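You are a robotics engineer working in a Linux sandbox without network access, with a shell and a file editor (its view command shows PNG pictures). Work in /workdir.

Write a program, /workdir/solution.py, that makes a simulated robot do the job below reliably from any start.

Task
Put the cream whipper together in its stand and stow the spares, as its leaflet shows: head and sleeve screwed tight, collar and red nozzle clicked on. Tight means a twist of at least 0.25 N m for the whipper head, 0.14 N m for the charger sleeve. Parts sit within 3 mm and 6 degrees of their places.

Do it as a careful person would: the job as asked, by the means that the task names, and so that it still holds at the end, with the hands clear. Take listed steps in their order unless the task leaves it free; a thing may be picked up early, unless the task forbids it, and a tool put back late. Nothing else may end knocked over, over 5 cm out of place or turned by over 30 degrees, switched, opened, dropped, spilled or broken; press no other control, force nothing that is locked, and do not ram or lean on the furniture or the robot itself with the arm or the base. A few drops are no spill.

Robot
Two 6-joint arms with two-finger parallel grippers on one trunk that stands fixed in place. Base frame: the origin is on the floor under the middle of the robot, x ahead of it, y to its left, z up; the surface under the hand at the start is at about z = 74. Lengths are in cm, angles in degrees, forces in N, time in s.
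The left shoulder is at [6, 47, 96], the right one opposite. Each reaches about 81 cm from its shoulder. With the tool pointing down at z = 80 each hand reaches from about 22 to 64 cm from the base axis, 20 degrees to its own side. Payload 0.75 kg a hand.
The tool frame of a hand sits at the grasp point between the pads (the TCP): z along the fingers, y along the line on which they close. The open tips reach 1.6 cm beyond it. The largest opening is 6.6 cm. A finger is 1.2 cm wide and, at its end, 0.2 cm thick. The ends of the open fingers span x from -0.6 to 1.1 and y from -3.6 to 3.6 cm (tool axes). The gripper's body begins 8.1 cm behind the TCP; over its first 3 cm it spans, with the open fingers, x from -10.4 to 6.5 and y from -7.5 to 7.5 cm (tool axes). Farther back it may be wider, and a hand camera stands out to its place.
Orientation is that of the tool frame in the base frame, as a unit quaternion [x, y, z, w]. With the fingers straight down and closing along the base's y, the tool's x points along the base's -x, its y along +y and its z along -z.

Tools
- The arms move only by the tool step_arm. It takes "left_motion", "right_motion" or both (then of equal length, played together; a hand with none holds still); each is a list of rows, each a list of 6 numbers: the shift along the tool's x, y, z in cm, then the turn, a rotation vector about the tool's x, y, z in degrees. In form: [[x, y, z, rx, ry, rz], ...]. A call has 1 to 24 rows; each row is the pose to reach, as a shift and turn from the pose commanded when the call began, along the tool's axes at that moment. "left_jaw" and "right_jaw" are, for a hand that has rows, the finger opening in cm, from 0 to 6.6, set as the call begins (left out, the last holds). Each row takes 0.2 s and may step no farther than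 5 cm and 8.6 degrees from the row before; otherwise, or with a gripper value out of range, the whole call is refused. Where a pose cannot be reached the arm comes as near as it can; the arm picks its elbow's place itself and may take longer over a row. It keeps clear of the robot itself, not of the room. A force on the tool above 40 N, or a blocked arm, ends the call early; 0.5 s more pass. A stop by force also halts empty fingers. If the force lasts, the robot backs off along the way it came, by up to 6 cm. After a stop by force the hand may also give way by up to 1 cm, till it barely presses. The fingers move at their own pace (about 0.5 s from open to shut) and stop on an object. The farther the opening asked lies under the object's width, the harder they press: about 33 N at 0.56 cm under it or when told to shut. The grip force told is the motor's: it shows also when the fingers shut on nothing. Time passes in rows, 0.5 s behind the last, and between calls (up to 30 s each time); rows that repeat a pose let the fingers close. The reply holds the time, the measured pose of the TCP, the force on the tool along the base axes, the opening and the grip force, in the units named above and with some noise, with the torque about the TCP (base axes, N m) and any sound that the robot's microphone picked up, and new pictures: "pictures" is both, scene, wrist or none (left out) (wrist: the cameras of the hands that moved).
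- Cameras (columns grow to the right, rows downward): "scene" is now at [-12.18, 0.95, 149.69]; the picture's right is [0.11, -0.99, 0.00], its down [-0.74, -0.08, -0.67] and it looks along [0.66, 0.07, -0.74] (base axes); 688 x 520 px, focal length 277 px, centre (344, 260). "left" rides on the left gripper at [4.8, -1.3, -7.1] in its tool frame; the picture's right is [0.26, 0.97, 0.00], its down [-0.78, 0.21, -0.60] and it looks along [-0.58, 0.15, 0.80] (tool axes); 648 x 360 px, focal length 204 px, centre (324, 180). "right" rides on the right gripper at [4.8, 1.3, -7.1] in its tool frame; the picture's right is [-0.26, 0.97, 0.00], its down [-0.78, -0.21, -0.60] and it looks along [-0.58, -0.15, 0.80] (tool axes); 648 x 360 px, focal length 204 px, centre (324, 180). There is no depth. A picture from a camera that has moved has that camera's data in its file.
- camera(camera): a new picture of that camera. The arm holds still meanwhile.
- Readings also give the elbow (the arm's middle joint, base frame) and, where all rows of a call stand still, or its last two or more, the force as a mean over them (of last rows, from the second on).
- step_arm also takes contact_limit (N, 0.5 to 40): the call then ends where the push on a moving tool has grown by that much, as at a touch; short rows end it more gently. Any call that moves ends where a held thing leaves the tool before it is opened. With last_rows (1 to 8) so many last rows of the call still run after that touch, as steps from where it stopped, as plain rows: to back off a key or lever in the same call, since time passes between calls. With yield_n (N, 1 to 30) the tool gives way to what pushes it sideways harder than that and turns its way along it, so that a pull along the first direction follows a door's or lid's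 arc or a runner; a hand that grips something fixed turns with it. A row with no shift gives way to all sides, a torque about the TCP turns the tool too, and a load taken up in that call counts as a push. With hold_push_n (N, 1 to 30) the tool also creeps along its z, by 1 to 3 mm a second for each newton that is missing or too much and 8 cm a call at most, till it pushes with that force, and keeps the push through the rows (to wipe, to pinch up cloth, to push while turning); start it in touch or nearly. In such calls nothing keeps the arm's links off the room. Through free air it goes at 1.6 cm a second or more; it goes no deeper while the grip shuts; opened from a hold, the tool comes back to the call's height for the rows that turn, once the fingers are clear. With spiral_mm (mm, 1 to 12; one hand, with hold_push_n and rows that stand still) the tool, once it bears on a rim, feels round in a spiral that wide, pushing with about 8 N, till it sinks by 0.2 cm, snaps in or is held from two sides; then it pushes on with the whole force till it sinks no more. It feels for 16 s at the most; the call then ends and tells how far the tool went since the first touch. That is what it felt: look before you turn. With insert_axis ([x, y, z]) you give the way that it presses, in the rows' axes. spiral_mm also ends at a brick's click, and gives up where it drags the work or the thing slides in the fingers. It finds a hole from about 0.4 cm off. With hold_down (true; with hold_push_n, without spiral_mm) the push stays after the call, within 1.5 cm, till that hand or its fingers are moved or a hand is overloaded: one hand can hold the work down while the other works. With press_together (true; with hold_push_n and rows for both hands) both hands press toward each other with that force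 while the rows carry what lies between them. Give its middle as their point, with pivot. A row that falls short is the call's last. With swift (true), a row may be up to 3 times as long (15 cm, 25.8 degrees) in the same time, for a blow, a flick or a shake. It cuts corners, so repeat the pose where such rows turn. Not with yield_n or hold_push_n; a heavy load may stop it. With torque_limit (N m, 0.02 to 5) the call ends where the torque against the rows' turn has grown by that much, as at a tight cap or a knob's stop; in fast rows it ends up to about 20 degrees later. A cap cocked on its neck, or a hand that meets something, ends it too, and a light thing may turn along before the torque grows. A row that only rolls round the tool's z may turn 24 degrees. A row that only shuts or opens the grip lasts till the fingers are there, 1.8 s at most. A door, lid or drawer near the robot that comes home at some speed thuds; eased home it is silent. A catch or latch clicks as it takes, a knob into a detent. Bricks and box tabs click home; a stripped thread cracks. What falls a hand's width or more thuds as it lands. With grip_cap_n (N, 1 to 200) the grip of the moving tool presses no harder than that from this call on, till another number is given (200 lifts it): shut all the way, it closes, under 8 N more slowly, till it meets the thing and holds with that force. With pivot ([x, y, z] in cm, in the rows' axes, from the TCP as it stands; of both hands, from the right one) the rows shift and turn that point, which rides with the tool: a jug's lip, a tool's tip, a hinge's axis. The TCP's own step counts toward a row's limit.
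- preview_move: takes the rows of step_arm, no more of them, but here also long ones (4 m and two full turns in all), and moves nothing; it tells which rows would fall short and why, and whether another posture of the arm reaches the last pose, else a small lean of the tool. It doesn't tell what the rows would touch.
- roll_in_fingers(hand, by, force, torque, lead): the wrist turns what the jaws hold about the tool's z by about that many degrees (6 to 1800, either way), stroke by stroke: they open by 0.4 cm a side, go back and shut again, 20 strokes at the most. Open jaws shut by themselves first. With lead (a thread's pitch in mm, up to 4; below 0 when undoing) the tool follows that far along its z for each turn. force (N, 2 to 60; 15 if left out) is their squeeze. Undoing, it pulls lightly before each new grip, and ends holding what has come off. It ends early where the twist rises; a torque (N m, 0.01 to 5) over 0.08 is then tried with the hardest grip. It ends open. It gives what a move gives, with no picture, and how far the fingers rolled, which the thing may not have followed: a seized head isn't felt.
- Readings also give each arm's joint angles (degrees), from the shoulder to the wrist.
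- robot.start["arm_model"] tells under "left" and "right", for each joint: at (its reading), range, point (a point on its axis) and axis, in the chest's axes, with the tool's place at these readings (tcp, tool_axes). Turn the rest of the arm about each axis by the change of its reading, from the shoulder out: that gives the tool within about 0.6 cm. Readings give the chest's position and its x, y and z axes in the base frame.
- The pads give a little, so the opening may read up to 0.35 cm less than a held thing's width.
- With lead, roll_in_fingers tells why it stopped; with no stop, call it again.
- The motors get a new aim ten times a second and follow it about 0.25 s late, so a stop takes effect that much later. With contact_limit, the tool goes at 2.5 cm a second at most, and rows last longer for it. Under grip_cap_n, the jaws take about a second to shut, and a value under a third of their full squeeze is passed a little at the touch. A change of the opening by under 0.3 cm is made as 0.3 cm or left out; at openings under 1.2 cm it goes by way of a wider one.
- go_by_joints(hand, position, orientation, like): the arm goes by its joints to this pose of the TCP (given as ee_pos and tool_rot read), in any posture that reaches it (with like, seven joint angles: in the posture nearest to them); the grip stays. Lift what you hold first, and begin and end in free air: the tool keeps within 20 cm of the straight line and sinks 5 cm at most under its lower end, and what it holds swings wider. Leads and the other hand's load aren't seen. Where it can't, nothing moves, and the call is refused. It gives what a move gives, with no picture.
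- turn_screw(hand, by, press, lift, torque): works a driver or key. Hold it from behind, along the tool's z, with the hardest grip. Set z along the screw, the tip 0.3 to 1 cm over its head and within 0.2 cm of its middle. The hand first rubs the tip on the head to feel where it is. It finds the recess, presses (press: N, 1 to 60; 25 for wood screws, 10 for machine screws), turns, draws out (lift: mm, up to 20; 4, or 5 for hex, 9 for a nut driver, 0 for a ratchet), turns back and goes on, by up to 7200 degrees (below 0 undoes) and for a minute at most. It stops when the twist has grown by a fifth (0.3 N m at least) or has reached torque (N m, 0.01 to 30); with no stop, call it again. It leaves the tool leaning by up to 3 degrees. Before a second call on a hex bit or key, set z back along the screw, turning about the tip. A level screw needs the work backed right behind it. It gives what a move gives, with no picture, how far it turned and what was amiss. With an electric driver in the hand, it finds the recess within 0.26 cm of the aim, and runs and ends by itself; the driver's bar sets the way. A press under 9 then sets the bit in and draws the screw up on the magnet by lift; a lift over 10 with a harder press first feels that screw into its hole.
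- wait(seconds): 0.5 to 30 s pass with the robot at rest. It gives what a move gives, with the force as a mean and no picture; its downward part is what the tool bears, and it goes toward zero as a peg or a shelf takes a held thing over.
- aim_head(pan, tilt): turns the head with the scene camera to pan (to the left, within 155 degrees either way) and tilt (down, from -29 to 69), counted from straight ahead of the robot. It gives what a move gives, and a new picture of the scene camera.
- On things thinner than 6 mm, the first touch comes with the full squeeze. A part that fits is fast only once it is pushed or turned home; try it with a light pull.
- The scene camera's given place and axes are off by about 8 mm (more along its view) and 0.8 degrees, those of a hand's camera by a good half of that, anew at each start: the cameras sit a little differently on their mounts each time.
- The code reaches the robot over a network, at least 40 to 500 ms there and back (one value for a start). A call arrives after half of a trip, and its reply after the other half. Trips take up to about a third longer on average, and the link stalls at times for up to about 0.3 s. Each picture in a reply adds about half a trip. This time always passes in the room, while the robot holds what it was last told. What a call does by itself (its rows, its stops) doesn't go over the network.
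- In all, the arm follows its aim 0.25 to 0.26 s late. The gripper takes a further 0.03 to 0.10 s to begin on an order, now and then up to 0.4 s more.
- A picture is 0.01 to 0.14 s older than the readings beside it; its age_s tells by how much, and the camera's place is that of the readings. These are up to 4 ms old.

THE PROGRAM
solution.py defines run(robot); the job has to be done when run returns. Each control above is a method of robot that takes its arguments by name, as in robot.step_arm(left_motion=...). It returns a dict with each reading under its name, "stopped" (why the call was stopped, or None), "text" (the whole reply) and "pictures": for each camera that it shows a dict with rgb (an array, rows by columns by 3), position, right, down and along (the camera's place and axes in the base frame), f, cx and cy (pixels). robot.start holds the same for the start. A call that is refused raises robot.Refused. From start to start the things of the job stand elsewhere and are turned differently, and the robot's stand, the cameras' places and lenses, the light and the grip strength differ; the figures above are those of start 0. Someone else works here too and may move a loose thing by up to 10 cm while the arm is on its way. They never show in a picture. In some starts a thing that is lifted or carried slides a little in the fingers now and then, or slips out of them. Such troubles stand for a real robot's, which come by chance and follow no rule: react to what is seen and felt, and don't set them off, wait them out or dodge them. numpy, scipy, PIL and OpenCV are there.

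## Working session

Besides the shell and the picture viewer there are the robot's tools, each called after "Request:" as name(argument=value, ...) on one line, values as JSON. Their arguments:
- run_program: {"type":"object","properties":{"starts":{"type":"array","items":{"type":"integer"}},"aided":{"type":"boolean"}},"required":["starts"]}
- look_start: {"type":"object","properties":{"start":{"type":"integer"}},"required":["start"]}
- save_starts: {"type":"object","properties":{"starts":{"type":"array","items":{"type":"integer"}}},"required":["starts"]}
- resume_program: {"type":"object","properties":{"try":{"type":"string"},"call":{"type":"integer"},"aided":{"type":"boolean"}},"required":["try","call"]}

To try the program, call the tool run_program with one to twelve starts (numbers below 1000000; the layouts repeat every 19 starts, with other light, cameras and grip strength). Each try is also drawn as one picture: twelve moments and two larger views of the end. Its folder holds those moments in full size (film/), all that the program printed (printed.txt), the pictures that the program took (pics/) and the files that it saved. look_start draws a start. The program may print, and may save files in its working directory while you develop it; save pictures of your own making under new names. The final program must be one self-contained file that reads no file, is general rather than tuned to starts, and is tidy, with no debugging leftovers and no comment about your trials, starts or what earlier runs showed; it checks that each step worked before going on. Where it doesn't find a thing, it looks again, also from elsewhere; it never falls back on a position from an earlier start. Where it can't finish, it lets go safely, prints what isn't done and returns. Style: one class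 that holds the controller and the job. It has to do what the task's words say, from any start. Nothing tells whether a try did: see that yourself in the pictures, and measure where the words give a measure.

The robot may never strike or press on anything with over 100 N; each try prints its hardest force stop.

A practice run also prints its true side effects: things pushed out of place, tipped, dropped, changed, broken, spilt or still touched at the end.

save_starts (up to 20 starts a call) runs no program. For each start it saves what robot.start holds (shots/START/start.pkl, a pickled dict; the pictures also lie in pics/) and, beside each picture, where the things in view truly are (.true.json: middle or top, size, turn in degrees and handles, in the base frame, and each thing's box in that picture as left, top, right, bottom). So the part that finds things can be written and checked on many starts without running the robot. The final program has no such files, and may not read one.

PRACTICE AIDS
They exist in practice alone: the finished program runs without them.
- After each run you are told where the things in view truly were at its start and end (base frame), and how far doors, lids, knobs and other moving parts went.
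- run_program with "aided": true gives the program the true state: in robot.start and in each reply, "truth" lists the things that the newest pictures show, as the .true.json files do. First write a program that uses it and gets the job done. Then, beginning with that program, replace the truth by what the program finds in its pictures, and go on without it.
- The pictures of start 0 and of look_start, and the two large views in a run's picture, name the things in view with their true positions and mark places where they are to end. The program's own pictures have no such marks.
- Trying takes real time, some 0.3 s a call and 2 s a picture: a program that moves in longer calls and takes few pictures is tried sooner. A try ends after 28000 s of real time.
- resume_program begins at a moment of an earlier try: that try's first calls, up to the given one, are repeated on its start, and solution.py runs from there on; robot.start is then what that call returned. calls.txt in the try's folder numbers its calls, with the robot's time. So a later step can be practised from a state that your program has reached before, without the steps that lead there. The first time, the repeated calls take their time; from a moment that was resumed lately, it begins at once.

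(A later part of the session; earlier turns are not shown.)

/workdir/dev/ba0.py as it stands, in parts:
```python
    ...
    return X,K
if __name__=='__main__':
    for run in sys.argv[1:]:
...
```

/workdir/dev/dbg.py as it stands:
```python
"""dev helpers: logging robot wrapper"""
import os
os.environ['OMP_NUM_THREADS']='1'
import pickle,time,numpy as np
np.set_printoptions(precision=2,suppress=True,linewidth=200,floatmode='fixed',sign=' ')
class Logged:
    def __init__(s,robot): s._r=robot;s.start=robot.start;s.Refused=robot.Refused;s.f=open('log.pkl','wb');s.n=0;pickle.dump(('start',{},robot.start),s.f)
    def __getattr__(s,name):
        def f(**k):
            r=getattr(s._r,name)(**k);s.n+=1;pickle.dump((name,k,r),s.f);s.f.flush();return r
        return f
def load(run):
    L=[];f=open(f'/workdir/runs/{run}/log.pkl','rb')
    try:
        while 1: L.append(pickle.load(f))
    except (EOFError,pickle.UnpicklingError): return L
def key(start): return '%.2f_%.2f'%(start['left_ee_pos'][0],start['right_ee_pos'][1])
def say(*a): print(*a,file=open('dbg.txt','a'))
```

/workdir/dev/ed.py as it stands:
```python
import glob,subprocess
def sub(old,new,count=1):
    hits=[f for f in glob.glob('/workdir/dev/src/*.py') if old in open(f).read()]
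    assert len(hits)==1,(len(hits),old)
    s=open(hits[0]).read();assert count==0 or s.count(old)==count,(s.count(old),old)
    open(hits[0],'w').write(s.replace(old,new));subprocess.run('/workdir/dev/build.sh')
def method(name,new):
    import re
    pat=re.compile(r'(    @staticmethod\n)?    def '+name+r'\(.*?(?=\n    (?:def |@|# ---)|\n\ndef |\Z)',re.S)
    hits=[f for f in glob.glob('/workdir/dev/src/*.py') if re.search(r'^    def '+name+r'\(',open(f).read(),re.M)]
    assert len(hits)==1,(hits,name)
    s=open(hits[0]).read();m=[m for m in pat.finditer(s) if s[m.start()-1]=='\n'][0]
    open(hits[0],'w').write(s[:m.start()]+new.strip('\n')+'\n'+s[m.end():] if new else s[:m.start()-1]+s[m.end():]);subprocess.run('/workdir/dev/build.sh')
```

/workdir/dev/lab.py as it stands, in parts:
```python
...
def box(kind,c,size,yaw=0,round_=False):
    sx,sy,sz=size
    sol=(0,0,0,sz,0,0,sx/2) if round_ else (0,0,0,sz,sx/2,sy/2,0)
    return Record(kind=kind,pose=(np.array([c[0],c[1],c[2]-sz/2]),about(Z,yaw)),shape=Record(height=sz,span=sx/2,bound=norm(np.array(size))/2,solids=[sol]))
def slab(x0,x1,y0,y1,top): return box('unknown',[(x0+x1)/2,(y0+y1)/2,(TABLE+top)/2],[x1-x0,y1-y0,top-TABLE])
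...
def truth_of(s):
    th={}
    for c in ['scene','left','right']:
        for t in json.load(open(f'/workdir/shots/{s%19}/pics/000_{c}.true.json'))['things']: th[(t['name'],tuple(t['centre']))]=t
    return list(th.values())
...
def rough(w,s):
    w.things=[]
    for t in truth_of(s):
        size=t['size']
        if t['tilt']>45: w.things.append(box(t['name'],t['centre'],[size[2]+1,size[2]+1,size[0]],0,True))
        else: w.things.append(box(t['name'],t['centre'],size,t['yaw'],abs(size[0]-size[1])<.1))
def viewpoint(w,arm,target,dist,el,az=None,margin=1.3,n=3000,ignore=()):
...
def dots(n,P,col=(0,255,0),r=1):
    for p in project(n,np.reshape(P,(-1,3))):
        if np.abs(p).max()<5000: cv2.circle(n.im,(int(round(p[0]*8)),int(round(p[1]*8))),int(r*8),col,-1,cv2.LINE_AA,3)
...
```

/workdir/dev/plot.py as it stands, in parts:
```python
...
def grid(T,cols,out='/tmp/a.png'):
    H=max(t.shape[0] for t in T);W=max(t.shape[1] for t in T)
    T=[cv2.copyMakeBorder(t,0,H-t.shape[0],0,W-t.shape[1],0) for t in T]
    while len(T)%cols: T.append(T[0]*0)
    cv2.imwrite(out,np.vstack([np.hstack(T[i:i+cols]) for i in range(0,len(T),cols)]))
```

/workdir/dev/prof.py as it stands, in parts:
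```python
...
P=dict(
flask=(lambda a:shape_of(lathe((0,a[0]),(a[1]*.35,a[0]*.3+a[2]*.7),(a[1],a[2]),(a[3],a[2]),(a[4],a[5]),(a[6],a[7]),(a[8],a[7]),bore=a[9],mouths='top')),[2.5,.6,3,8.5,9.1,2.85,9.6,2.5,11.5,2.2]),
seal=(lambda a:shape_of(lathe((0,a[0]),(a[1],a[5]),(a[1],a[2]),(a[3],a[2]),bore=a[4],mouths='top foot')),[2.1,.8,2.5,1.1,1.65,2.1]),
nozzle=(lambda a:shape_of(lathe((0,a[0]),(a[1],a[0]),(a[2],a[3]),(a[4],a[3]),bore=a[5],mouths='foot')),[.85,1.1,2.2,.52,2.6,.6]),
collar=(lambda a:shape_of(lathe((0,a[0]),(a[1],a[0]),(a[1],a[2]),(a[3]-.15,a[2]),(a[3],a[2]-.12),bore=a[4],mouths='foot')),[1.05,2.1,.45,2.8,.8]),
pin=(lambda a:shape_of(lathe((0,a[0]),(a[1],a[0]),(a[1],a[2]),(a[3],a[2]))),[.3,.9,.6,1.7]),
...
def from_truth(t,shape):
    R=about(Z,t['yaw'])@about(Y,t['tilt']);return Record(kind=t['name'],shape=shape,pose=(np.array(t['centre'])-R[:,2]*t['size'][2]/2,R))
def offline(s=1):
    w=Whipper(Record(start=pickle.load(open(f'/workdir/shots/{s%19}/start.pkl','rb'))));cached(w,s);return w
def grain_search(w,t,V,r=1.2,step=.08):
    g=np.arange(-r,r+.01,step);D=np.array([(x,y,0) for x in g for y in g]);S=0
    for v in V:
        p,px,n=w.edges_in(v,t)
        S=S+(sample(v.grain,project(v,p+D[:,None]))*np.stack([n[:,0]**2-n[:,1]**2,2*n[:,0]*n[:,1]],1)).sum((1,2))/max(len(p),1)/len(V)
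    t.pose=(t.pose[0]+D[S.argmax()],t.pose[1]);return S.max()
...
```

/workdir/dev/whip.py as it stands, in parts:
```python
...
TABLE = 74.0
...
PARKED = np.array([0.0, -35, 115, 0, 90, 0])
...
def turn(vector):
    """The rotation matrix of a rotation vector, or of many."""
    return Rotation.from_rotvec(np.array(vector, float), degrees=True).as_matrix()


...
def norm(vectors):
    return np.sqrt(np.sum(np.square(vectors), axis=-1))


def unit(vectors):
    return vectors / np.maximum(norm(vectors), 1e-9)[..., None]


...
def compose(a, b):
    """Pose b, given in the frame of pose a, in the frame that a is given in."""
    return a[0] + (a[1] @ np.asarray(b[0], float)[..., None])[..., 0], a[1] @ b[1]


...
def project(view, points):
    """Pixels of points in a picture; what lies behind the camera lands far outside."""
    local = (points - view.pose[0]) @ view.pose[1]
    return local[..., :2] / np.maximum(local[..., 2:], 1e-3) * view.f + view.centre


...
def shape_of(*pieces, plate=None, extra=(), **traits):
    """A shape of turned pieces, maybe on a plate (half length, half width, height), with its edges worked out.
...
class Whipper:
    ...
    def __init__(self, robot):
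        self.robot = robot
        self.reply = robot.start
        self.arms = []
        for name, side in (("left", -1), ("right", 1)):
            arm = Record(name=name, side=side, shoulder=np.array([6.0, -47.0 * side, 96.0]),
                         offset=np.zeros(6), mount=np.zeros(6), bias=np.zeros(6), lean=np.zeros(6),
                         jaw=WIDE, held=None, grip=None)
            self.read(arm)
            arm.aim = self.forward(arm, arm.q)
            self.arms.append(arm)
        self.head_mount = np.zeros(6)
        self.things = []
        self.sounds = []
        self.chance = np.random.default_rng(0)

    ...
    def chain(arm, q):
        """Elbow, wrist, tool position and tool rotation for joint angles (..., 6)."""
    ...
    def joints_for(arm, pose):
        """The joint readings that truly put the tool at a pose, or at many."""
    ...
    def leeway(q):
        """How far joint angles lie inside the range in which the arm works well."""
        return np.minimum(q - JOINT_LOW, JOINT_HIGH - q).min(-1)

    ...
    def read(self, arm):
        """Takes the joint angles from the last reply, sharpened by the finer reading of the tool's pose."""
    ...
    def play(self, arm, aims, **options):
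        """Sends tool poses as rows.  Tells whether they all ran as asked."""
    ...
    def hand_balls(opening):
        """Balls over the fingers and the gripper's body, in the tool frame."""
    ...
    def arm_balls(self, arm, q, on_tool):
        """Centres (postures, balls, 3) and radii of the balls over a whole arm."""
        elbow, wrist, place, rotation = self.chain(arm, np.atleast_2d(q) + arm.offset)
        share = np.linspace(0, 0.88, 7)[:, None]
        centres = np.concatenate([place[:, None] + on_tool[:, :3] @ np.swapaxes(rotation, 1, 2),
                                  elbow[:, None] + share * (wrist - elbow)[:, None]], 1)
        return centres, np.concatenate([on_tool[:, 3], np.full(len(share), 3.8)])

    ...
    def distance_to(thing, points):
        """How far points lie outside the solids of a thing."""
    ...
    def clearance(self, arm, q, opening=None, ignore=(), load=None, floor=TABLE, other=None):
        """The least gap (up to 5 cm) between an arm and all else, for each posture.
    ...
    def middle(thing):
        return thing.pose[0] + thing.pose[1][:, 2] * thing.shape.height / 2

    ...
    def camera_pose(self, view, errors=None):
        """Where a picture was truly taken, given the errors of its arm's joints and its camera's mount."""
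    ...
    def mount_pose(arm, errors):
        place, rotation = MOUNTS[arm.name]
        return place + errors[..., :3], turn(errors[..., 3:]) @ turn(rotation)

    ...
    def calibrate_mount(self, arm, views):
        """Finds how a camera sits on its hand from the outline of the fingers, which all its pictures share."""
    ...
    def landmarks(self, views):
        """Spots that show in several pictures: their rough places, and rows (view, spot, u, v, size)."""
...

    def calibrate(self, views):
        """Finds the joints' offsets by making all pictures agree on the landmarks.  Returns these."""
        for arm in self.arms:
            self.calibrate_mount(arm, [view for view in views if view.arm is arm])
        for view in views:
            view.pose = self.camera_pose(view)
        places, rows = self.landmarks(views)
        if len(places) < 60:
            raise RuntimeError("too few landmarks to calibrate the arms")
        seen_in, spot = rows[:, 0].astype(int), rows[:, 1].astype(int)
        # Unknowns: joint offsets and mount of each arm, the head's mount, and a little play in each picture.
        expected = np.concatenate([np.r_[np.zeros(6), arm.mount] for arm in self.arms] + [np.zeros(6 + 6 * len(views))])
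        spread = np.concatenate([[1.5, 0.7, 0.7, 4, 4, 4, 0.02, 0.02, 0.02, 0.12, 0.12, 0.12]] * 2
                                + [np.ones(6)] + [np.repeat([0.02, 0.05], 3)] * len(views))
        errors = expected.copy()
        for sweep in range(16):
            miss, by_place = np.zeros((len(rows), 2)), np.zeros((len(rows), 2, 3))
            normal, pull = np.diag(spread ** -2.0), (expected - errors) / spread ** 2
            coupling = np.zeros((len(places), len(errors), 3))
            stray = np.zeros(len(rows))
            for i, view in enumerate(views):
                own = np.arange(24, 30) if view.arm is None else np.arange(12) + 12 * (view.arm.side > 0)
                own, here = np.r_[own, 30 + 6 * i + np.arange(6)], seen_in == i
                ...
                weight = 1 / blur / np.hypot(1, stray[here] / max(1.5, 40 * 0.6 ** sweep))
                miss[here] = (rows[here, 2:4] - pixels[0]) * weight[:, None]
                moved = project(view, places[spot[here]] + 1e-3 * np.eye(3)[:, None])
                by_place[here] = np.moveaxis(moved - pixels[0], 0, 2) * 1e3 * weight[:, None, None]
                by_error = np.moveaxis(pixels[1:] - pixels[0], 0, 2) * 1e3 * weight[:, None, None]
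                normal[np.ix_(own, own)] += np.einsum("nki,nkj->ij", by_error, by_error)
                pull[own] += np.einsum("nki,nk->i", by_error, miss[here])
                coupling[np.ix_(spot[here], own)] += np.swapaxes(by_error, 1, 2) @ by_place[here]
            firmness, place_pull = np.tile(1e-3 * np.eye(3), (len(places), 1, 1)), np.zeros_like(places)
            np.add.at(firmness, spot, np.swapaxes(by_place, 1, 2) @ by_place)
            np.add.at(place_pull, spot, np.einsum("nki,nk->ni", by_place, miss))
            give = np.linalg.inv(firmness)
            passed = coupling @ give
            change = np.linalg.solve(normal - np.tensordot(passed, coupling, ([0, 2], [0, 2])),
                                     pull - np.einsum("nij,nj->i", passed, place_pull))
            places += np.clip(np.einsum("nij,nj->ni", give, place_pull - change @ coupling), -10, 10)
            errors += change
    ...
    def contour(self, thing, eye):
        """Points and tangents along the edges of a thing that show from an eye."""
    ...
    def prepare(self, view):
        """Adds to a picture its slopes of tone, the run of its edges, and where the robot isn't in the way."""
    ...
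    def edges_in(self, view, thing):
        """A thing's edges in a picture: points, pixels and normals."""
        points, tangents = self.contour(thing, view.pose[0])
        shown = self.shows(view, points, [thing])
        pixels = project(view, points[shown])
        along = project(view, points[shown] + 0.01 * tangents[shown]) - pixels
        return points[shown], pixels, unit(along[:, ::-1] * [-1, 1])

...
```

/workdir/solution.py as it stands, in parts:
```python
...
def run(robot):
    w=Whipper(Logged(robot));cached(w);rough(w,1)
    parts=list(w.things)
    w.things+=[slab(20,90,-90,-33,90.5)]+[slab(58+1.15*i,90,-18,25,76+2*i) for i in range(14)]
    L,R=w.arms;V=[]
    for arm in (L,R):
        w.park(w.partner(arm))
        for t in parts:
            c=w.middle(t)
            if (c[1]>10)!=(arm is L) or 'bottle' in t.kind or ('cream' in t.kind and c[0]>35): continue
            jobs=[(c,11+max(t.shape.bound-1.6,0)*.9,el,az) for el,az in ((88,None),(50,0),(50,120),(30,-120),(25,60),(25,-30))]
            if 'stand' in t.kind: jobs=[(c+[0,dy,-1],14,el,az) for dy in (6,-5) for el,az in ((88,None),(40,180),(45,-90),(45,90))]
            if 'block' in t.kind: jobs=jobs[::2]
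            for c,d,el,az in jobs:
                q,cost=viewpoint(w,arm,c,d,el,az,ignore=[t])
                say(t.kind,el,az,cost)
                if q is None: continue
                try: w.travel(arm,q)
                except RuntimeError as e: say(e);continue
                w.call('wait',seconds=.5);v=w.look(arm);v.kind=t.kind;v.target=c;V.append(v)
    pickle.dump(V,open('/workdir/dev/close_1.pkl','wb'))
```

View /tmp/a.png

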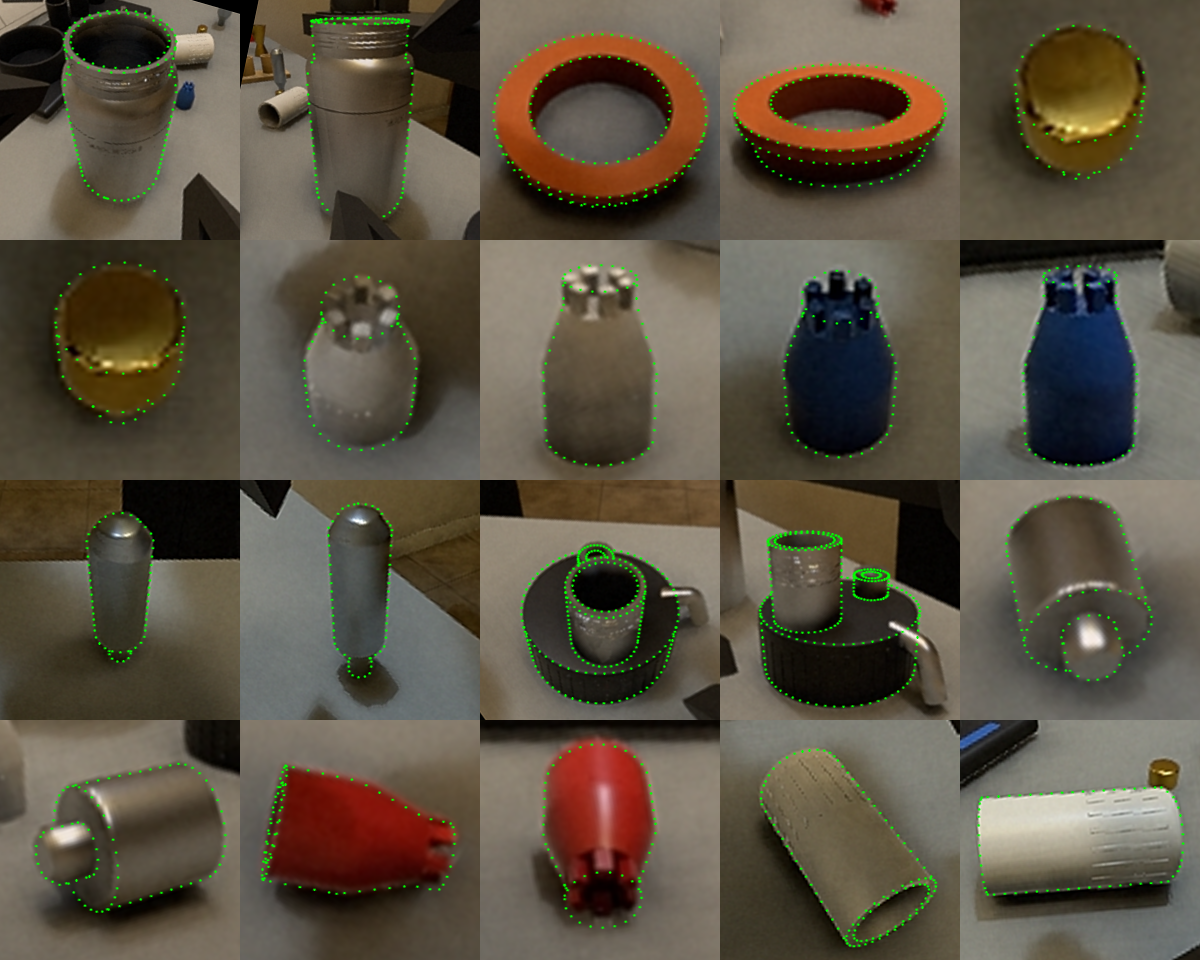

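```bash
cd /workdir && ./py - <<'E'
from prof import *
print([(t['name'],t['centre']) for t in truth_of(1)][15:])
L=load('010_start1')
for i,(n,k,r) in enumerate(L):
    if n=='step_arm' and ('short' in r['text'] or r['stopped']):
        h='left' if 'left_motion' in k else 'right'
        print(i,len(k[h+'_motion']),r['text'][:400].split('\nt:')[0],r[h+'_joint angles'])
E
grep -B1 -A1 held runs/010_start1/dbg.txt
```

```text
[('cacao liqueur bottle', [44.0, -36.0, 82.0])]
70 18 t: 167.5
left_ee_pos: [27.14, 20.51, 85.5]
left_tool_rot: [0.625, -0.624, 0.167, -0.439]
left_force: [-1.9, 5.3, 2.1]
left_ft_torque: [0.1, -0.09, 0.01]
left_opening: 6.6
left_grasp_force: 0.0
left_joint angles: [79.7, 22.4, 0.0, 123.4, -59.2, 69.5, -149.8]
left_elbow: [8.99, 30.3, 121.48]
left hand out of reach, approached as far as the arm can: row 16 (row 16: the arm would meet the robot's body [79.7, 22.4, 0.0, 123.4, -59.2, 69.5, -149.8]
71 5 t: 168.6
left_ee_pos: [27.14, 20.5, 85.49]
left_tool_rot: [0.625, -0.624, 0.167, -0.439]
left_force: [-1.8, 5.1, 2.7]
left_ft_torque: [0.08, -0.09, 0.04]
left_opening: 6.6
left_grasp_force: 0.2
left_joint angles: [79.7, 22.4, 0.0, 123.3, -59.2, 69.5, -149.8]
left_elbow: [8.99, 30.3, 121.48]
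left hand out of reach, approached as far as the arm can: row 1 (row 1: the arm would meet the robot's body; [79.7, 22.4, 0.0, 123.3, -59.2, 69.5, -149.8]
72 7 t: 169.7
left_ee_pos: [27.14, 20.5, 85.49]
left_tool_rot: [0.625, -0.624, 0.167, -0.439]
left_force: [-2.5, 5.7, 2.2]
left_ft_torque: [0.07, -0.09, -0.01]
left_opening: 6.6
left_grasp_force: 0.1
left_joint angles: [79.7, 22.4, 0.0, 123.3, -59.2, 69.5, -149.8]
left_elbow: [8.99, 30.3, 121.48]
left hand out of reach, approached as far as the arm can: row 1 (row 1: the arm would meet the robot's body [79.7, 22.4, 0.0, 123.3, -59.2, 69.5, -149.8]
167 14 t: 388.9
left_ee_pos: [26.16, 47.22, 108.53]
left_tool_rot: [-0.005, 0.997, -0.002, 0.078]
left_force: [1.6, -0.4, 1.0]
left_ft_torque: [-0.04, -0.09, -0.07]
left_opening: 6.6
left_grasp_force: 0.0
left_joint angles: [-1.0, -35.6, 0.0, 117.2, 0.4, 89.5, -0.4]
left_elbow: [-6.59, 46.79, 123.89]
right_ee_pos: [28.47, -7.17, 85.24]
right_tool_rot: [0.877, -0.093, 0.306, 0.359]
right_force: [0.8, 2.3, [76.3, 54.1, 0.0, 60.4, -40.2, 105.9, -88.4]
168 5 t: 390.0
left_ee_pos: [26.16, 47.22, 108.53]
left_tool_rot: [-0.005, 0.997, -0.002, 0.078]
left_force: [1.4, -0.5, 1.0]
left_ft_torque: [-0.05, -0.08, -0.07]
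left_opening: 6.6
left_grasp_force: 0.0
left_joint angles: [-1.0, -35.6, 0.0, 117.2, 0.4, 89.5, -0.4]
left_elbow: [-6.59, 46.79, 123.89]
right_ee_pos: [28.48, -7.17, 85.19]
right_tool_rot: [0.877, -0.092, 0.306, 0.358]
right_force: [1.1, 3.6, [76.3, 54.1, 0.0, 60.4, -40.2, 105.8, -88.4]
169 6 t: 391.1
left_ee_pos: [26.16, 47.22, 108.53]
left_tool_rot: [-0.005, 0.997, -0.002, 0.078]
left_force: [1.7, -0.8, 1.0]
left_ft_torque: [-0.05, -0.08, -0.09]
left_opening: 6.6
left_grasp_force: 0.0
left_joint angles: [-1.0, -35.6, 0.0, 117.2, 0.4, 89.5, -0.4]
left_elbow: [-6.59, 46.79, 123.89]
right_ee_pos: [28.48, -7.17, 85.19]
right_tool_rot: [0.877, -0.092, 0.306, 0.358]
right_force: [1.3, 3.2, [76.3, 54.1, 0.0, 60.4, -40.2, 105.8, -88.4]
170 24 t: 394.6
left_ee_pos: [26.16, 47.22, 108.53]
left_tool_rot: [-0.005, 0.997, -0.002, 0.078]
left_force: [1.6, -0.6, 1.3]
left_ft_torque: [-0.03, -0.09, -0.08]
left_opening: 6.6
left_grasp_force: 0.0
left_joint angles: [-1.0, -35.6, 0.0, 117.2, 0.4, 89.5, -0.4]
left_elbow: [-6.59, 46.79, 123.89]
right_ee_pos: [17.88, -8.62, 84.11]
right_tool_rot: [0.959, -0.172, -0.151, 0.165]
right_force: [5.7, 9.1 [66.7, 34.2, 0.0, 86.7, 12.4, 82.2, -97.2]
whipper head 30 -120 3.2218486686755554
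the left arm is held up on its way
whipper head 25 60 5.860260206483652
--
cream charger 50 120 3.3252666633489474
the right arm is held up on its way
cream charger 30 -120 4.5766283657759645
```

```bash
cd /workdir && ./py - <<'E'
from prof import *
L=load('010_start1');w=offline()
for i in (70,167,170):
    r=L[i][2];print(r['text'].split('elbow')[-1][:700]);w.reply=r
    arm=w.arms[i>100];w.read(arm);c,rad=w.arm_balls(arm,arm.q,w.hand_balls(6.6));c=c[0]
    print(r[arm.name+'_force'])
    o=np.argsort(np.hypot(np.maximum(c[:,0]-13,0),np.maximum(c[:,2]-83,0))-rad)[:3];print(np.c_[c[o],rad[o]])
a=pickle.load(open('dev/cal_1.pkl','rb'));V=a[2]
I=[]
for v in (V[-1],V[1],V[2],V[10]):
    v.im=np.clip(v.rgb[...,::-1]*1.8,0,255).astype(np.uint8)
    for x,z,col in ((15,83.3,(0,255,0)),(17,83.3,(0,0,255))):
        dots(v,[(x,y,z) for y in np.arange(-60,60.1,2)],col)
    I.append(v.im[-360:])
grid(I,2)
E
```

```text
: [-6.41, -46.81, 124.0]
left joints allow a turn about the tool's z of: [20.0, -20.0]
chest position: [-0.0, -0.01, 96.01]
chest axes: [[1.0, 0.0, 0.0], [0.0, 1.0, 0.0], [0.0, 0.0, 1.0]]
head pan, tilt: [-0.2, 54.6]
[-1.9, 5.3, 2.1]
[[ 17.01  16.75  85.17   1.70]
 [ 15.99  20.38  86.51   1.70]
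 [ 17.94  21.73  84.64   0.24]]
: [12.6, -20.0, 108.8]
right hand out of reach, approached as far as the arm can: row 12 (row 12: the arm would meet the robot's body; short by 2.6 cm and 6.0 degrees)
right joints allow a turn about the tool's z of: [0.0, -80.0]
chest position: [-0.0, -0.01, 96.01]
chest axes: [[1.0, 0.0, 0.0], [0.0, 1.0, 0.0], [0.0, 0.0, 1.0]]
head pan, tilt: [-0.2, 54.6]
[0.8, 2.3, 1.7]
[[16.12  1.00 85.38  2.30]
 [15.38 -0.46 86.53  2.30]
 [18.08  1.25 86.96  2.30]]
: [14.61, -26.99, 117.47]
right hand out of reach, approached as far as the arm can: row 13 (row 13: the arm would meet the robot's body; short by 1.3 cm and 8.0 degrees)
right joints allow a turn about the tool's z of: [130.0, 0.0]
chest position: [-0.0, -0.01, 96.01]
chest axes: [[1.0, 0.0, 0.0], [0.0, 1.0, 0.0], [0.0, 0.0, 1.0]]
head pan, tilt: [-0.2, 54.6]
[5.7, 9.1, -2.8]
[[ 15.75 -10.83  84.44   0.00]
 [ 15.81 -10.66  84.37   0.00]
 [ 15.78 -10.89  84.99   0.01]]
```

View /tmp/a.png

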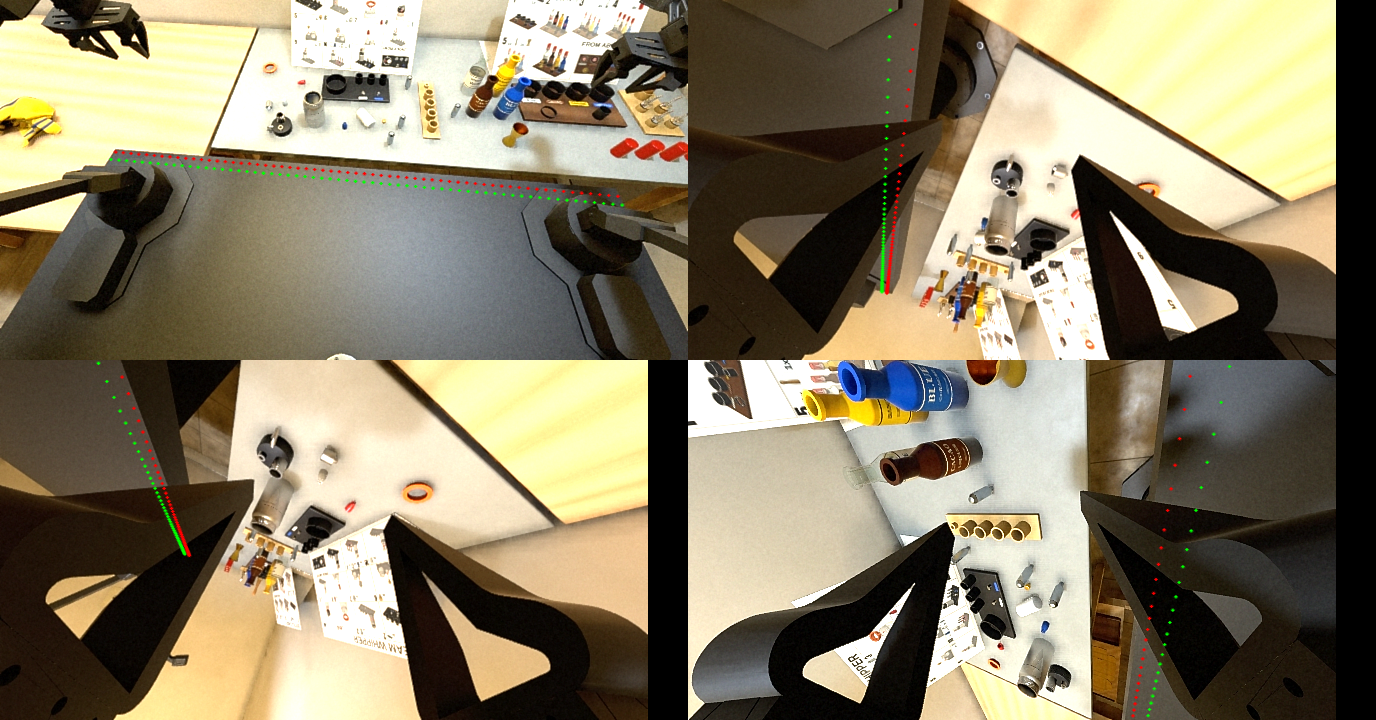

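```bash
cd /workdir && ./py - <<'E'
from ed import *
sub('''        self.things = []
''','''        self.things = [Record(kind="deck", shape=DECK, pose=(TABLE * Z, np.eye(3)))]
''')
open('dev/src/08_parts.py','w').write('''

DECK = shape_of(extra=[(0, 0, 3, 10.2, 18.3, 62, 0), (6, 47, 10, 20, 0, 0, 9), (6, -47, 10, 20, 0, 0, 9)])
''')
sub('''    def calibrate(self, views):
        """Finds the joints' offsets by making all pictures agree on the landmarks.  Returns these."""
        for arm in self.arms:
            self.calibrate_mount(arm, [view for view in views if view.arm is arm])
        for view in views:
            view.pose = self.camera_pose(view)
        places, rows = self.landmarks(views)
        if len(places) < 60:
            raise RuntimeError("too few landmarks to calibrate the arms")
        seen_in''','''    def calibrate(self, views):
        for arm in self.arms:
            self.calibrate_mount(arm, [view for view in views if view.arm is arm])
            arm.seen_mount = arm.mount
        for view in views:
            view.pose = self.camera_pose(view)
        places, rows = self.landmarks(views)
        if len(places) < 60:
            raise RuntimeError("too few landmarks to calibrate the arms")
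        return self.adjust(views, places, np.full(places.shape, 30.0), rows)

    def adjust(self, views, first_places, doubts, rows):
        """Finds the joints' offsets by making all pictures agree on the landmarks.  Returns the sure ones."""
        places = first_places.copy()
        seen_in''')
sub("np.r_[np.zeros(6), arm.mount] for arm","np.r_[np.zeros(6), arm.seen_mount] for arm")
sub("firmness, place_pull = np.tile(1e-3 * np.eye(3), (len(places), 1, 1)), np.zeros_like(places)","firmness, place_pull = np.eye(3) / doubts[:, None] ** 2, (first_places - places) / doubts ** 2")
E
sed -i 's/^    w.things=\[\]$/    w.things=w.things[:1]/; s/shape=Record(height=sz,/shape=Record(pieces=[],height=sz,/' dev/lab.py
./py - <<'E'
from prof import *
w=offline();rough(w,1);t=w.things[1];print(t.kind);arm=w.arms[1];w.arms[0].q=PARKED
print(viewpoint(w,arm,w.middle(t),14,45,180,ignore=[t]))
w.things+=[slab(58+1.15*i,90,-18,25,76+2*i) for i in range(14)]
print(viewpoint(w,arm,w.middle(t),14,45,180,ignore=[t]))
w.things+=[slab(20,90,-90,-33,90.5)]
print(viewpoint(w,arm,w.middle(t),14,45,180,ignore=[t]))
E
```

```text
whipper stand
(array([ 51.33,  58.60,  43.14, -10.82,  62.84,  19.16]), np.float64(11.17086854488892))
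(array([ 51.33,  58.60,  43.14, -10.82,  62.84,  19.16]), np.float64(11.17086854488892))
(array([ 51.33,  58.60,  43.14, -10.82,  62.84,  19.16]), np.float64(11.17086854488892))
```

```bash
cd /workdir && grep stand runs/010_start1/dbg.txt; ./py - <<'E'
from prof import *
w=offline();rough(w,1);t=w.things[1];print(t.kind);arm=w.arms[1];w.arms[0].q=PARKED;arm.q=PARKED
w.things+=[slab(58+1.15*i,90,-18,25,76+2*i) for i in range(14)]+[slab(20,90,-90,-33,90.5)]
for dy in (6,-5): print(viewpoint(w,arm,w.middle(t)+[0,dy,-1],14,45,180,ignore=[t]))
for t in w.things[:17]: print(t.kind,t.pose[0],t.shape.solids[0])
E
```

```text
whipper stand 88 None 1000.0
whipper stand 40 180 1000.0
whipper stand 45 -90 1000.0
whipper stand 45 90 1000.0
whipper stand 88 None 1000.0
whipper stand 40 180 1000.0
whipper stand 45 -90 1000.0
whipper stand 45 90 1000.0
whipper stand
(None, 1000.0)
(None, 1000.0)
deck [  0.00   0.00  74.00] (0, 0, 3, 10.2, 18.3, 62, 0)
whipper stand [ 50.00   1.50  74.00] (0, 0, 0, 4.6, 11.2, 5.2, 0)
whipper flask [ 36.70  13.10  73.95] (0, 0, 0, 11.5, 0, 0, 3.0)
neck seal [ 57.10  32.20  73.95] (0, 0, 0, 1.1, 0, 0, 2.5)
valve pin [37.50 -7.90 73.95] (0, 0, 0, 1.7, 0, 0, 0.6)
white nozzle [ 42.10  23.70  74.00] (0, 0, 0, 2.2, 0, 0, 0.85)
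blue nozzle [ 35.00   3.90  74.00] (0, 0, 0, 2.2, 0, 0, 0.85)
cream charger [ 36.30 -12.80  73.95] (0, 0, 0, 6.5, 0, 0, 0.9)
cream charger [ 52.00 -15.60  73.95] (0, 0, 0, 6.5, 0, 0, 0.9)
cream charger [ 41.70 -29.30  73.95] (0, 0, 0, 6.5, 0, 0, 0.9)
cream charger [30.30 -9.40 73.95] (0, 0, 0, 6.5, 0, 0, 0.9)
whipper head [ 32.90  23.50  74.00] (0, 0, 0, 5.2, 3.0, 3.9, 0)
valve collar [ 41.10  28.40  73.95] (0, 0, 0, 2.1, 0, 0, 1.9)
red nozzle [ 51.30  19.80  73.95] (0, 0, 0, 1.7, 0, 0, 1.6)
charger sleeve [37.90 -2.30 73.95] (0, 0, 0, 3.1, 0, 0, 3.5)
charger block [ 44.00 -22.00  74.00] (0, 0, 0, 4.0, 2.5, 11.0, 0)
cacao liqueur bottle [ 44.00 -36.00  74.00] (0, 0, 0, 16.0, 0, 0, 2.4)
```

```bash
cd /workdir && ./py - <<'E'
from prof import *
w=offline();rough(w,1);t=w.things[1];arm=w.arms[1];w.arms[0].q=PARKED
R=Rotation.random(18000,random_state=1).as_matrix();R=R[R[:,2,2]<0.1]
m=w.mount_pose(arm,arm.mount);d=m[1]@unit(np.array([0,-.25,1]))
target=w.middle(t)+[0,-5,-1]
q=w.joints_for(arm,(target-R@(m[0]+14*d),R));ok=w.leeway(q)>2;print(ok.sum(),(w.clearance(arm,q[ok][:500])>1.3).sum())
pts=target-(R@d)[ok][:,None]*np.linspace(1,14,12)[:,None]
for u in w.things: print(u.kind,(w.distance_to(u,pts).min(1)>.7).sum())
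print(viewpoint(w,arm,target,14,45,180,ignore=[t]))
import inspect;print(inspect.getsource(viewpoint)[-420:])
E
```

```text
2337 0
deck 2337
whipper stand 0
whipper flask 2337
neck seal 2337
valve pin 2328
white nozzle 2337
blue nozzle 2337
cream charger 2337
cream charger 2270
cream charger 2337
cream charger 2337
whipper head 2337
valve collar 2337
red nozzle 2337
charger sleeve 2257
charger block 2337
cacao liqueur bottle 2337
(None, 1000.0)
.leeway(q)<2)
    o=np.argsort(cost)[:600];o=o[cost[o]<1e3]
    for c in np.array_split(o,12):
        if not len(c): continue
        ok=w.clearance(arm,q[c])>margin
        pts=target-sight[c][:,None]*np.linspace(1,dist,12)[:,None]
        for t in w.things:
            if not any(t is i for i in ignore): ok&=w.distance_to(t,pts).min(1)>0.7
        if ok.any(): return q[c[ok][0]],cost[c[ok][0]]
    return None,1e3
```

```bash
cd /workdir && cat > dev/truecal.py <<'E'
from prof import *
def add_things(w,views,places,rows,fits,spread):
    doubts=np.full(places.shape,30.);places=list(places);doubts=list(doubts);rows=list(rows)
    for th,vs,true in fits:
        c=w.middle(th);keep=th.pose
        for v in vs:
            th.pose=keep;m=w.fit(th,[v],np.zeros(6),2,3)
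            if m>.25: rows.append((views.index(v) if False else [i for i,u in enumerate(views) if u is v][0],len(places),*(project(v,c)+th.play[0]),-2))
        places.append(true);doubts.append(spread)
    return np.array(places),np.array(doubts),np.array(rows)
if __name__=='__main__':
    w=offline();C=pickle.load(open('dev/close_1.pkl','rb'));S=pickle.load(open('dev/cal_1.pkl','rb'))[2];fits=[]
    for v in C+S:
        if v.arm: v.arm=w.arms[v.arm.side>0]
        v.robot=[(w.arms[a.side>0],q,o) for a,q,o in v.robot]
    for t,th in pickle.load(open('/tmp/fit1.pkl','rb')):
        if t['tilt'] or 'head' in t['name']: continue
        fits.append((th,[w.prepare(v) for v in C if v.kind==t['name']],np.r_[t['centre'][:2],74+th.shape.height/2]))
    views=S+[v for f in fits for v in f[1]]
    pl,rows=w.landmarks(S);print(len(pl))
    A=[add_things(w,views,pl,rows,fits,s) for s in ([30,30,30],[30,30,.03],[.03,.03,.03])]
    for a in w.arms: a.mount=np.zeros(6);a.offset=np.zeros(6)
    w.calibrate(S)
    for a in w.arms: print(a.offset,a.mount)
    for args in A:
        w.adjust(views,*args)
        for a in w.arms: print(a.offset,a.mount)
        for th,vs,true in fits:
            grain_search(w,th,vs,.8);m=w.fit(th,vs,[1,1,1,0,0,0]);print('  ',th.kind,w.middle(th)-true,th.play.std(0))
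    pickle.dump((w.arms,w.head_mount),open('dev/cal/arms_1.pkl','wb'))
    for v in C: v.pose=w.camera_pose(v);[v.__dict__.pop(k,0) for k in('slopes','grain','open')]
    pickle.dump(C,open('dev/close_1b.pkl','wb'))
E
./py dev/truecal.py
```

```text
150
[-2.20 -0.05 -0.04  4.11  0.65  0.61] [-0.00  0.11 -0.21 -0.01 -0.29 -0.18]
[-1.61 -0.15 -0.23  5.36 -1.10 -0.25] [ 0.46 -0.16 -0.11 -0.02  0.08 -0.64]
[-2.16  0.00 -0.08  4.08  0.68  0.69] [ 0.02  0.10 -0.20 -0.02 -0.32 -0.16]
[-1.57 -0.14 -0.21  5.35 -1.10 -0.25] [ 0.47 -0.17 -0.11 -0.03  0.07 -0.62]
   whipper flask [ 0.33  0.18 -0.06] [ 0.19  0.24]
   neck seal [ 0.05  0.52 -0.03] [ 0.11  0.06]
   valve pin [ 0.49  0.44 -0.16] [ 0.06  0.10]
   white nozzle [ 0.12  0.29 -0.08] [ 0.04  0.04]
   blue nozzle [ 0.43  0.44 -0.23] [ 0.05  0.03]
   cream charger [ 0.50  0.44 -0.10] [ 0.03  0.05]
[-2.16 -0.08 -0.07  4.07  0.71  0.68] [ 0.03  0.09 -0.21 -0.03 -0.33 -0.15]
[-1.57 -0.31 -0.15  5.35 -1.07 -0.26] [ 0.46 -0.16 -0.11 -0.02  0.08 -0.63]
   whipper flask [ 0.34  0.18  0.01] [ 0.18  0.23]
   neck seal [ 0.07  0.52  0.04] [ 0.08  0.04]
   valve pin [ 0.48  0.45 -0.04] [ 0.06  0.11]
   white nozzle [ 0.13  0.28 -0.01] [ 0.05  0.04]
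   blue nozzle [ 0.43  0.46 -0.08] [ 0.05  0.03]
   cream charger [ 0.49  0.44  0.01] [ 0.02  0.04]
[-1.65  0.04 -0.14  4.07  0.74  0.60] [-0.01  0.11 -0.19 -0.02 -0.31 -0.17]
[-1.48 -0.92  0.96  5.43 -1.16  0.38] [ 0.47 -0.15 -0.14 -0.06  0.02 -0.65]
   whipper flask [ 0.03 -0.08 -0.05] [ 0.12  0.20]
   neck seal [-0.08  0.05 -0.01] [ 0.18  0.12]
   valve pin [ 0.11  0.13  0.04] [ 0.04  0.17]
   white nozzle [-0.06 -0.04 -0.03] [ 0.06  0.05]
   blue nozzle [ 0.12  0.16  0.00] [ 0.26  0.35]
   cream charger [ 0.17  0.10  0.15] [ 0.37  0.32]
```

```bash
cd /workdir && cat > dev/model2.py <<'E'
from prof import *
from scipy.optimize import least_squares
w=offline();C=pickle.load(open('dev/close_1.pkl','rb'));cal=pickle.load(open('dev/cal_1.pkl','rb'));S=cal[2][:-1]
for a,b in zip(w.arms,cal[0]): a.offset,a.mount=b.offset,b.mount
V=C+S
for v in V:
    v.arm=w.arms[v.arm.side>0];v.robot=[(w.arms[a.side>0],q,o) for a,q,o in v.robot];v.pose=w.camera_pose(v)
F=pickle.load(open('/tmp/fit1.pkl','rb'))
for t in truth_of(1):
    if 'cream' in t['name'] and t['centre'][0]>35:
        th=from_truth(t,P['charger'][0](P['charger'][1]));th.pose=(th.pose[0]+[.45,.4,0],th.pose[1]);F.append((t,th))
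F=[f for f in F if 'collar' not in f[0]['name']];w.things=[f[1] for f in F];obs=[]
for i,v in enumerate(V):
    w.prepare(v)
    for j,(t,th) in enumerate(F):
        p,px,n=w.edges_in(v,th)
        if len(p)<.85*len(w.contour(th,v.pose[0])[0]) or norm(w.middle(th)-v.pose[0])>45: continue
        m=w.fit(th,[v],np.zeros(6),2.5,4)
        if m>.42: obs.append((i,j,*(project(v,w.middle(th))+th.play[0])))
    del v.slopes,v.grain
obs=np.array(obs);print(len(obs))
pickle.dump((obs,[(v.arm.side,v.q,v.f,v.centre) for v in V],[(t,w.middle(th),th.shape.height) for t,th in F],w.arms),open('/tmp/obs.pkl','wb'))
E
./py dev/model2.py; cat > dev/model3.py <<'E'
from prof import *
from scipy.optimize import least_squares
obs,V,F,arms=pickle.load(open('/tmp/obs.pkl','rb'));w=offline()
true=np.array([np.r_[t['centre'][:2],74+h/2] if not(t['tilt'] or 'head' in t['name']) else m for t,m,h in F]);sig=np.array([[.03,.03,.06] if not(t['tilt'] or 'head' in t['name']) else [5]*3 for t,m,h in F])
for arm in arms:
    o=obs[[V[int(i)][0]==arm.side for i in obs[:,0]]];vi=o[:,0].astype(int);tj=o[:,1].astype(int)
    Q=np.array([V[i][1] for i in vi]);f=V[vi[0]][2];c=V[vi[0]][3]
    el,wr,tc,_=w.chain(arm,Q);r2=norm((wr-arm.shoulder)[:,:2])/50;r3=(norm((wr-arm.shoulder)[:,:2])-norm((el-arm.shoulder)[:,:2]))/30
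    def res(x,use):
        e=np.zeros(20);e[use]=x[12+true.size:];L=true+x[12:12+true.size].reshape(-1,3)
        q=Q+x[:6]+(Q-Q.mean(0))*e[8:14]/100;q[:,1]+=e[6]*r2;q[:,2]+=e[7]*r3
        E,W,p,R=w.chain(arm,q);p=p+unit(E-arm.shoulder)*e[14]+unit(W-E)*e[15]+R@e[16:19]
        B=turn(e[3:6]);p,R=compose((arm.shoulder+e[:3],B),(p-arm.shoulder,R));p,R=compose((p,R),w.mount_pose(arm,x[6:12]))
        l=np.einsum('ni,nij->nj',L[tj]-p,R);r=(l[:,:2]/l[:,2:]*f*(1+e[19]/100)+c-o[:,2:])
        return np.r_[r.ravel()/.3,((L-true)/sig).ravel(),(x[6:12]-arm.mount)/[.03,.03,.03,.15,.15,.15]]
    for name,use in dict(none=[],base=[0,1,2],tilt=[3,4],sag=[6,7],gain=range(8,14),links=[14,15],tool=[16,17,18],f=[19],basetilt=range(5),basesag=[0,1,2,6,7]).items():
        use=list(use);x=np.r_[arm.offset,arm.mount,np.zeros(true.size+len(use))]
        s=least_squares(res,x,args=(use,),loss=lambda z:np.where(np.arange(len(z))<2*len(o),[2*(np.sqrt(1+z)-1),(1+z)**-.5,-.5*(1+z)**-1.5],[z,z*0+1,z*0]),max_nfev=60)
        print(arm.name,len(o),name,'%.0f'%s.cost,s.x[:6],s.x[12+true.size:])
E
./py dev/model3.py
```

```text
164
left 82 none 100 [-1.58 -0.07 -0.08  4.08  0.70  0.64] []
left 82 base 62 [-1.29  0.01 -0.09  4.08  0.67  0.69] [ 0.19  0.24  0.15]
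left 82 tilt 97 [-1.51 -0.05 -0.08  4.08  0.69  0.65] [ 0.10 -0.16]
left 82 sag 95 [-1.58 -0.28  0.04  4.09  0.71  0.65] [ 0.16 -0.09]
left 82 gain 91 [-1.60 -0.18 -0.01  4.09  0.73  0.63] [ 0.08  0.24  0.09  0.02  0.14 -0.00]
left 82 links 94 [-1.58 -0.11 -0.09  4.08  0.68  0.65] [-0.04 -0.04]
left 82 tool 96 [-1.58 -0.11 -0.05  4.08  0.68  0.64] [ 0.01 -0.01  0.11]
left 82 f 99 [-1.57 -0.09 -0.08  4.08  0.70  0.64] [ 0.24]
left 82 basetilt 56 [-1.28  0.11 -0.12  4.08  0.67  0.69] [ 0.19  0.34 -0.03 -0.28 -0.06]
left 82 basesag 61 [-1.30 -0.17  0.00  4.09  0.69  0.68] [ 0.19  0.25  0.08  0.09 -0.09]
right 82 none 404 [-1.53 -0.42  0.54  5.52 -0.86  0.16] []
right 82 base 87 [-1.79 -0.38 -0.10  5.38 -1.12 -0.22] [-0.64 -0.36  0.01]
right 82 tilt 328 [-1.65 -2.08  0.73  5.46 -0.84 -0.05] [-0.83  1.17]
right 82 sag 343 [-1.53 -1.76  0.98  5.53 -1.11  0.08] [ 1.04 -0.04]
right 82 gain 214 [-1.47 -1.04  1.08  5.49 -0.95 -0.06] [ 1.19  0.99 -0.03 -0.20  0.34 -0.09]
right 82 links 166 [-1.53 -0.22 -0.07  5.43 -1.09 -0.16] [-0.36 -0.31]
right 82 tool 403 [-1.53 -0.42  0.53  5.52 -0.86  0.12] [ 0.02  0.03 -0.03]
right 82 f 403 [-1.53 -0.42  0.54  5.52 -0.87  0.16] [-0.11]
right 82 basetilt 80 [-1.79 -0.02 -0.18  5.38 -1.13 -0.20] [-0.61 -0.46 -0.08  0.46 -0.05]
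right 82 basesag 84 [-1.80 -0.04 -0.32  5.38 -1.12 -0.23] [-0.65 -0.37  0.08 -0.22  0.13]
```

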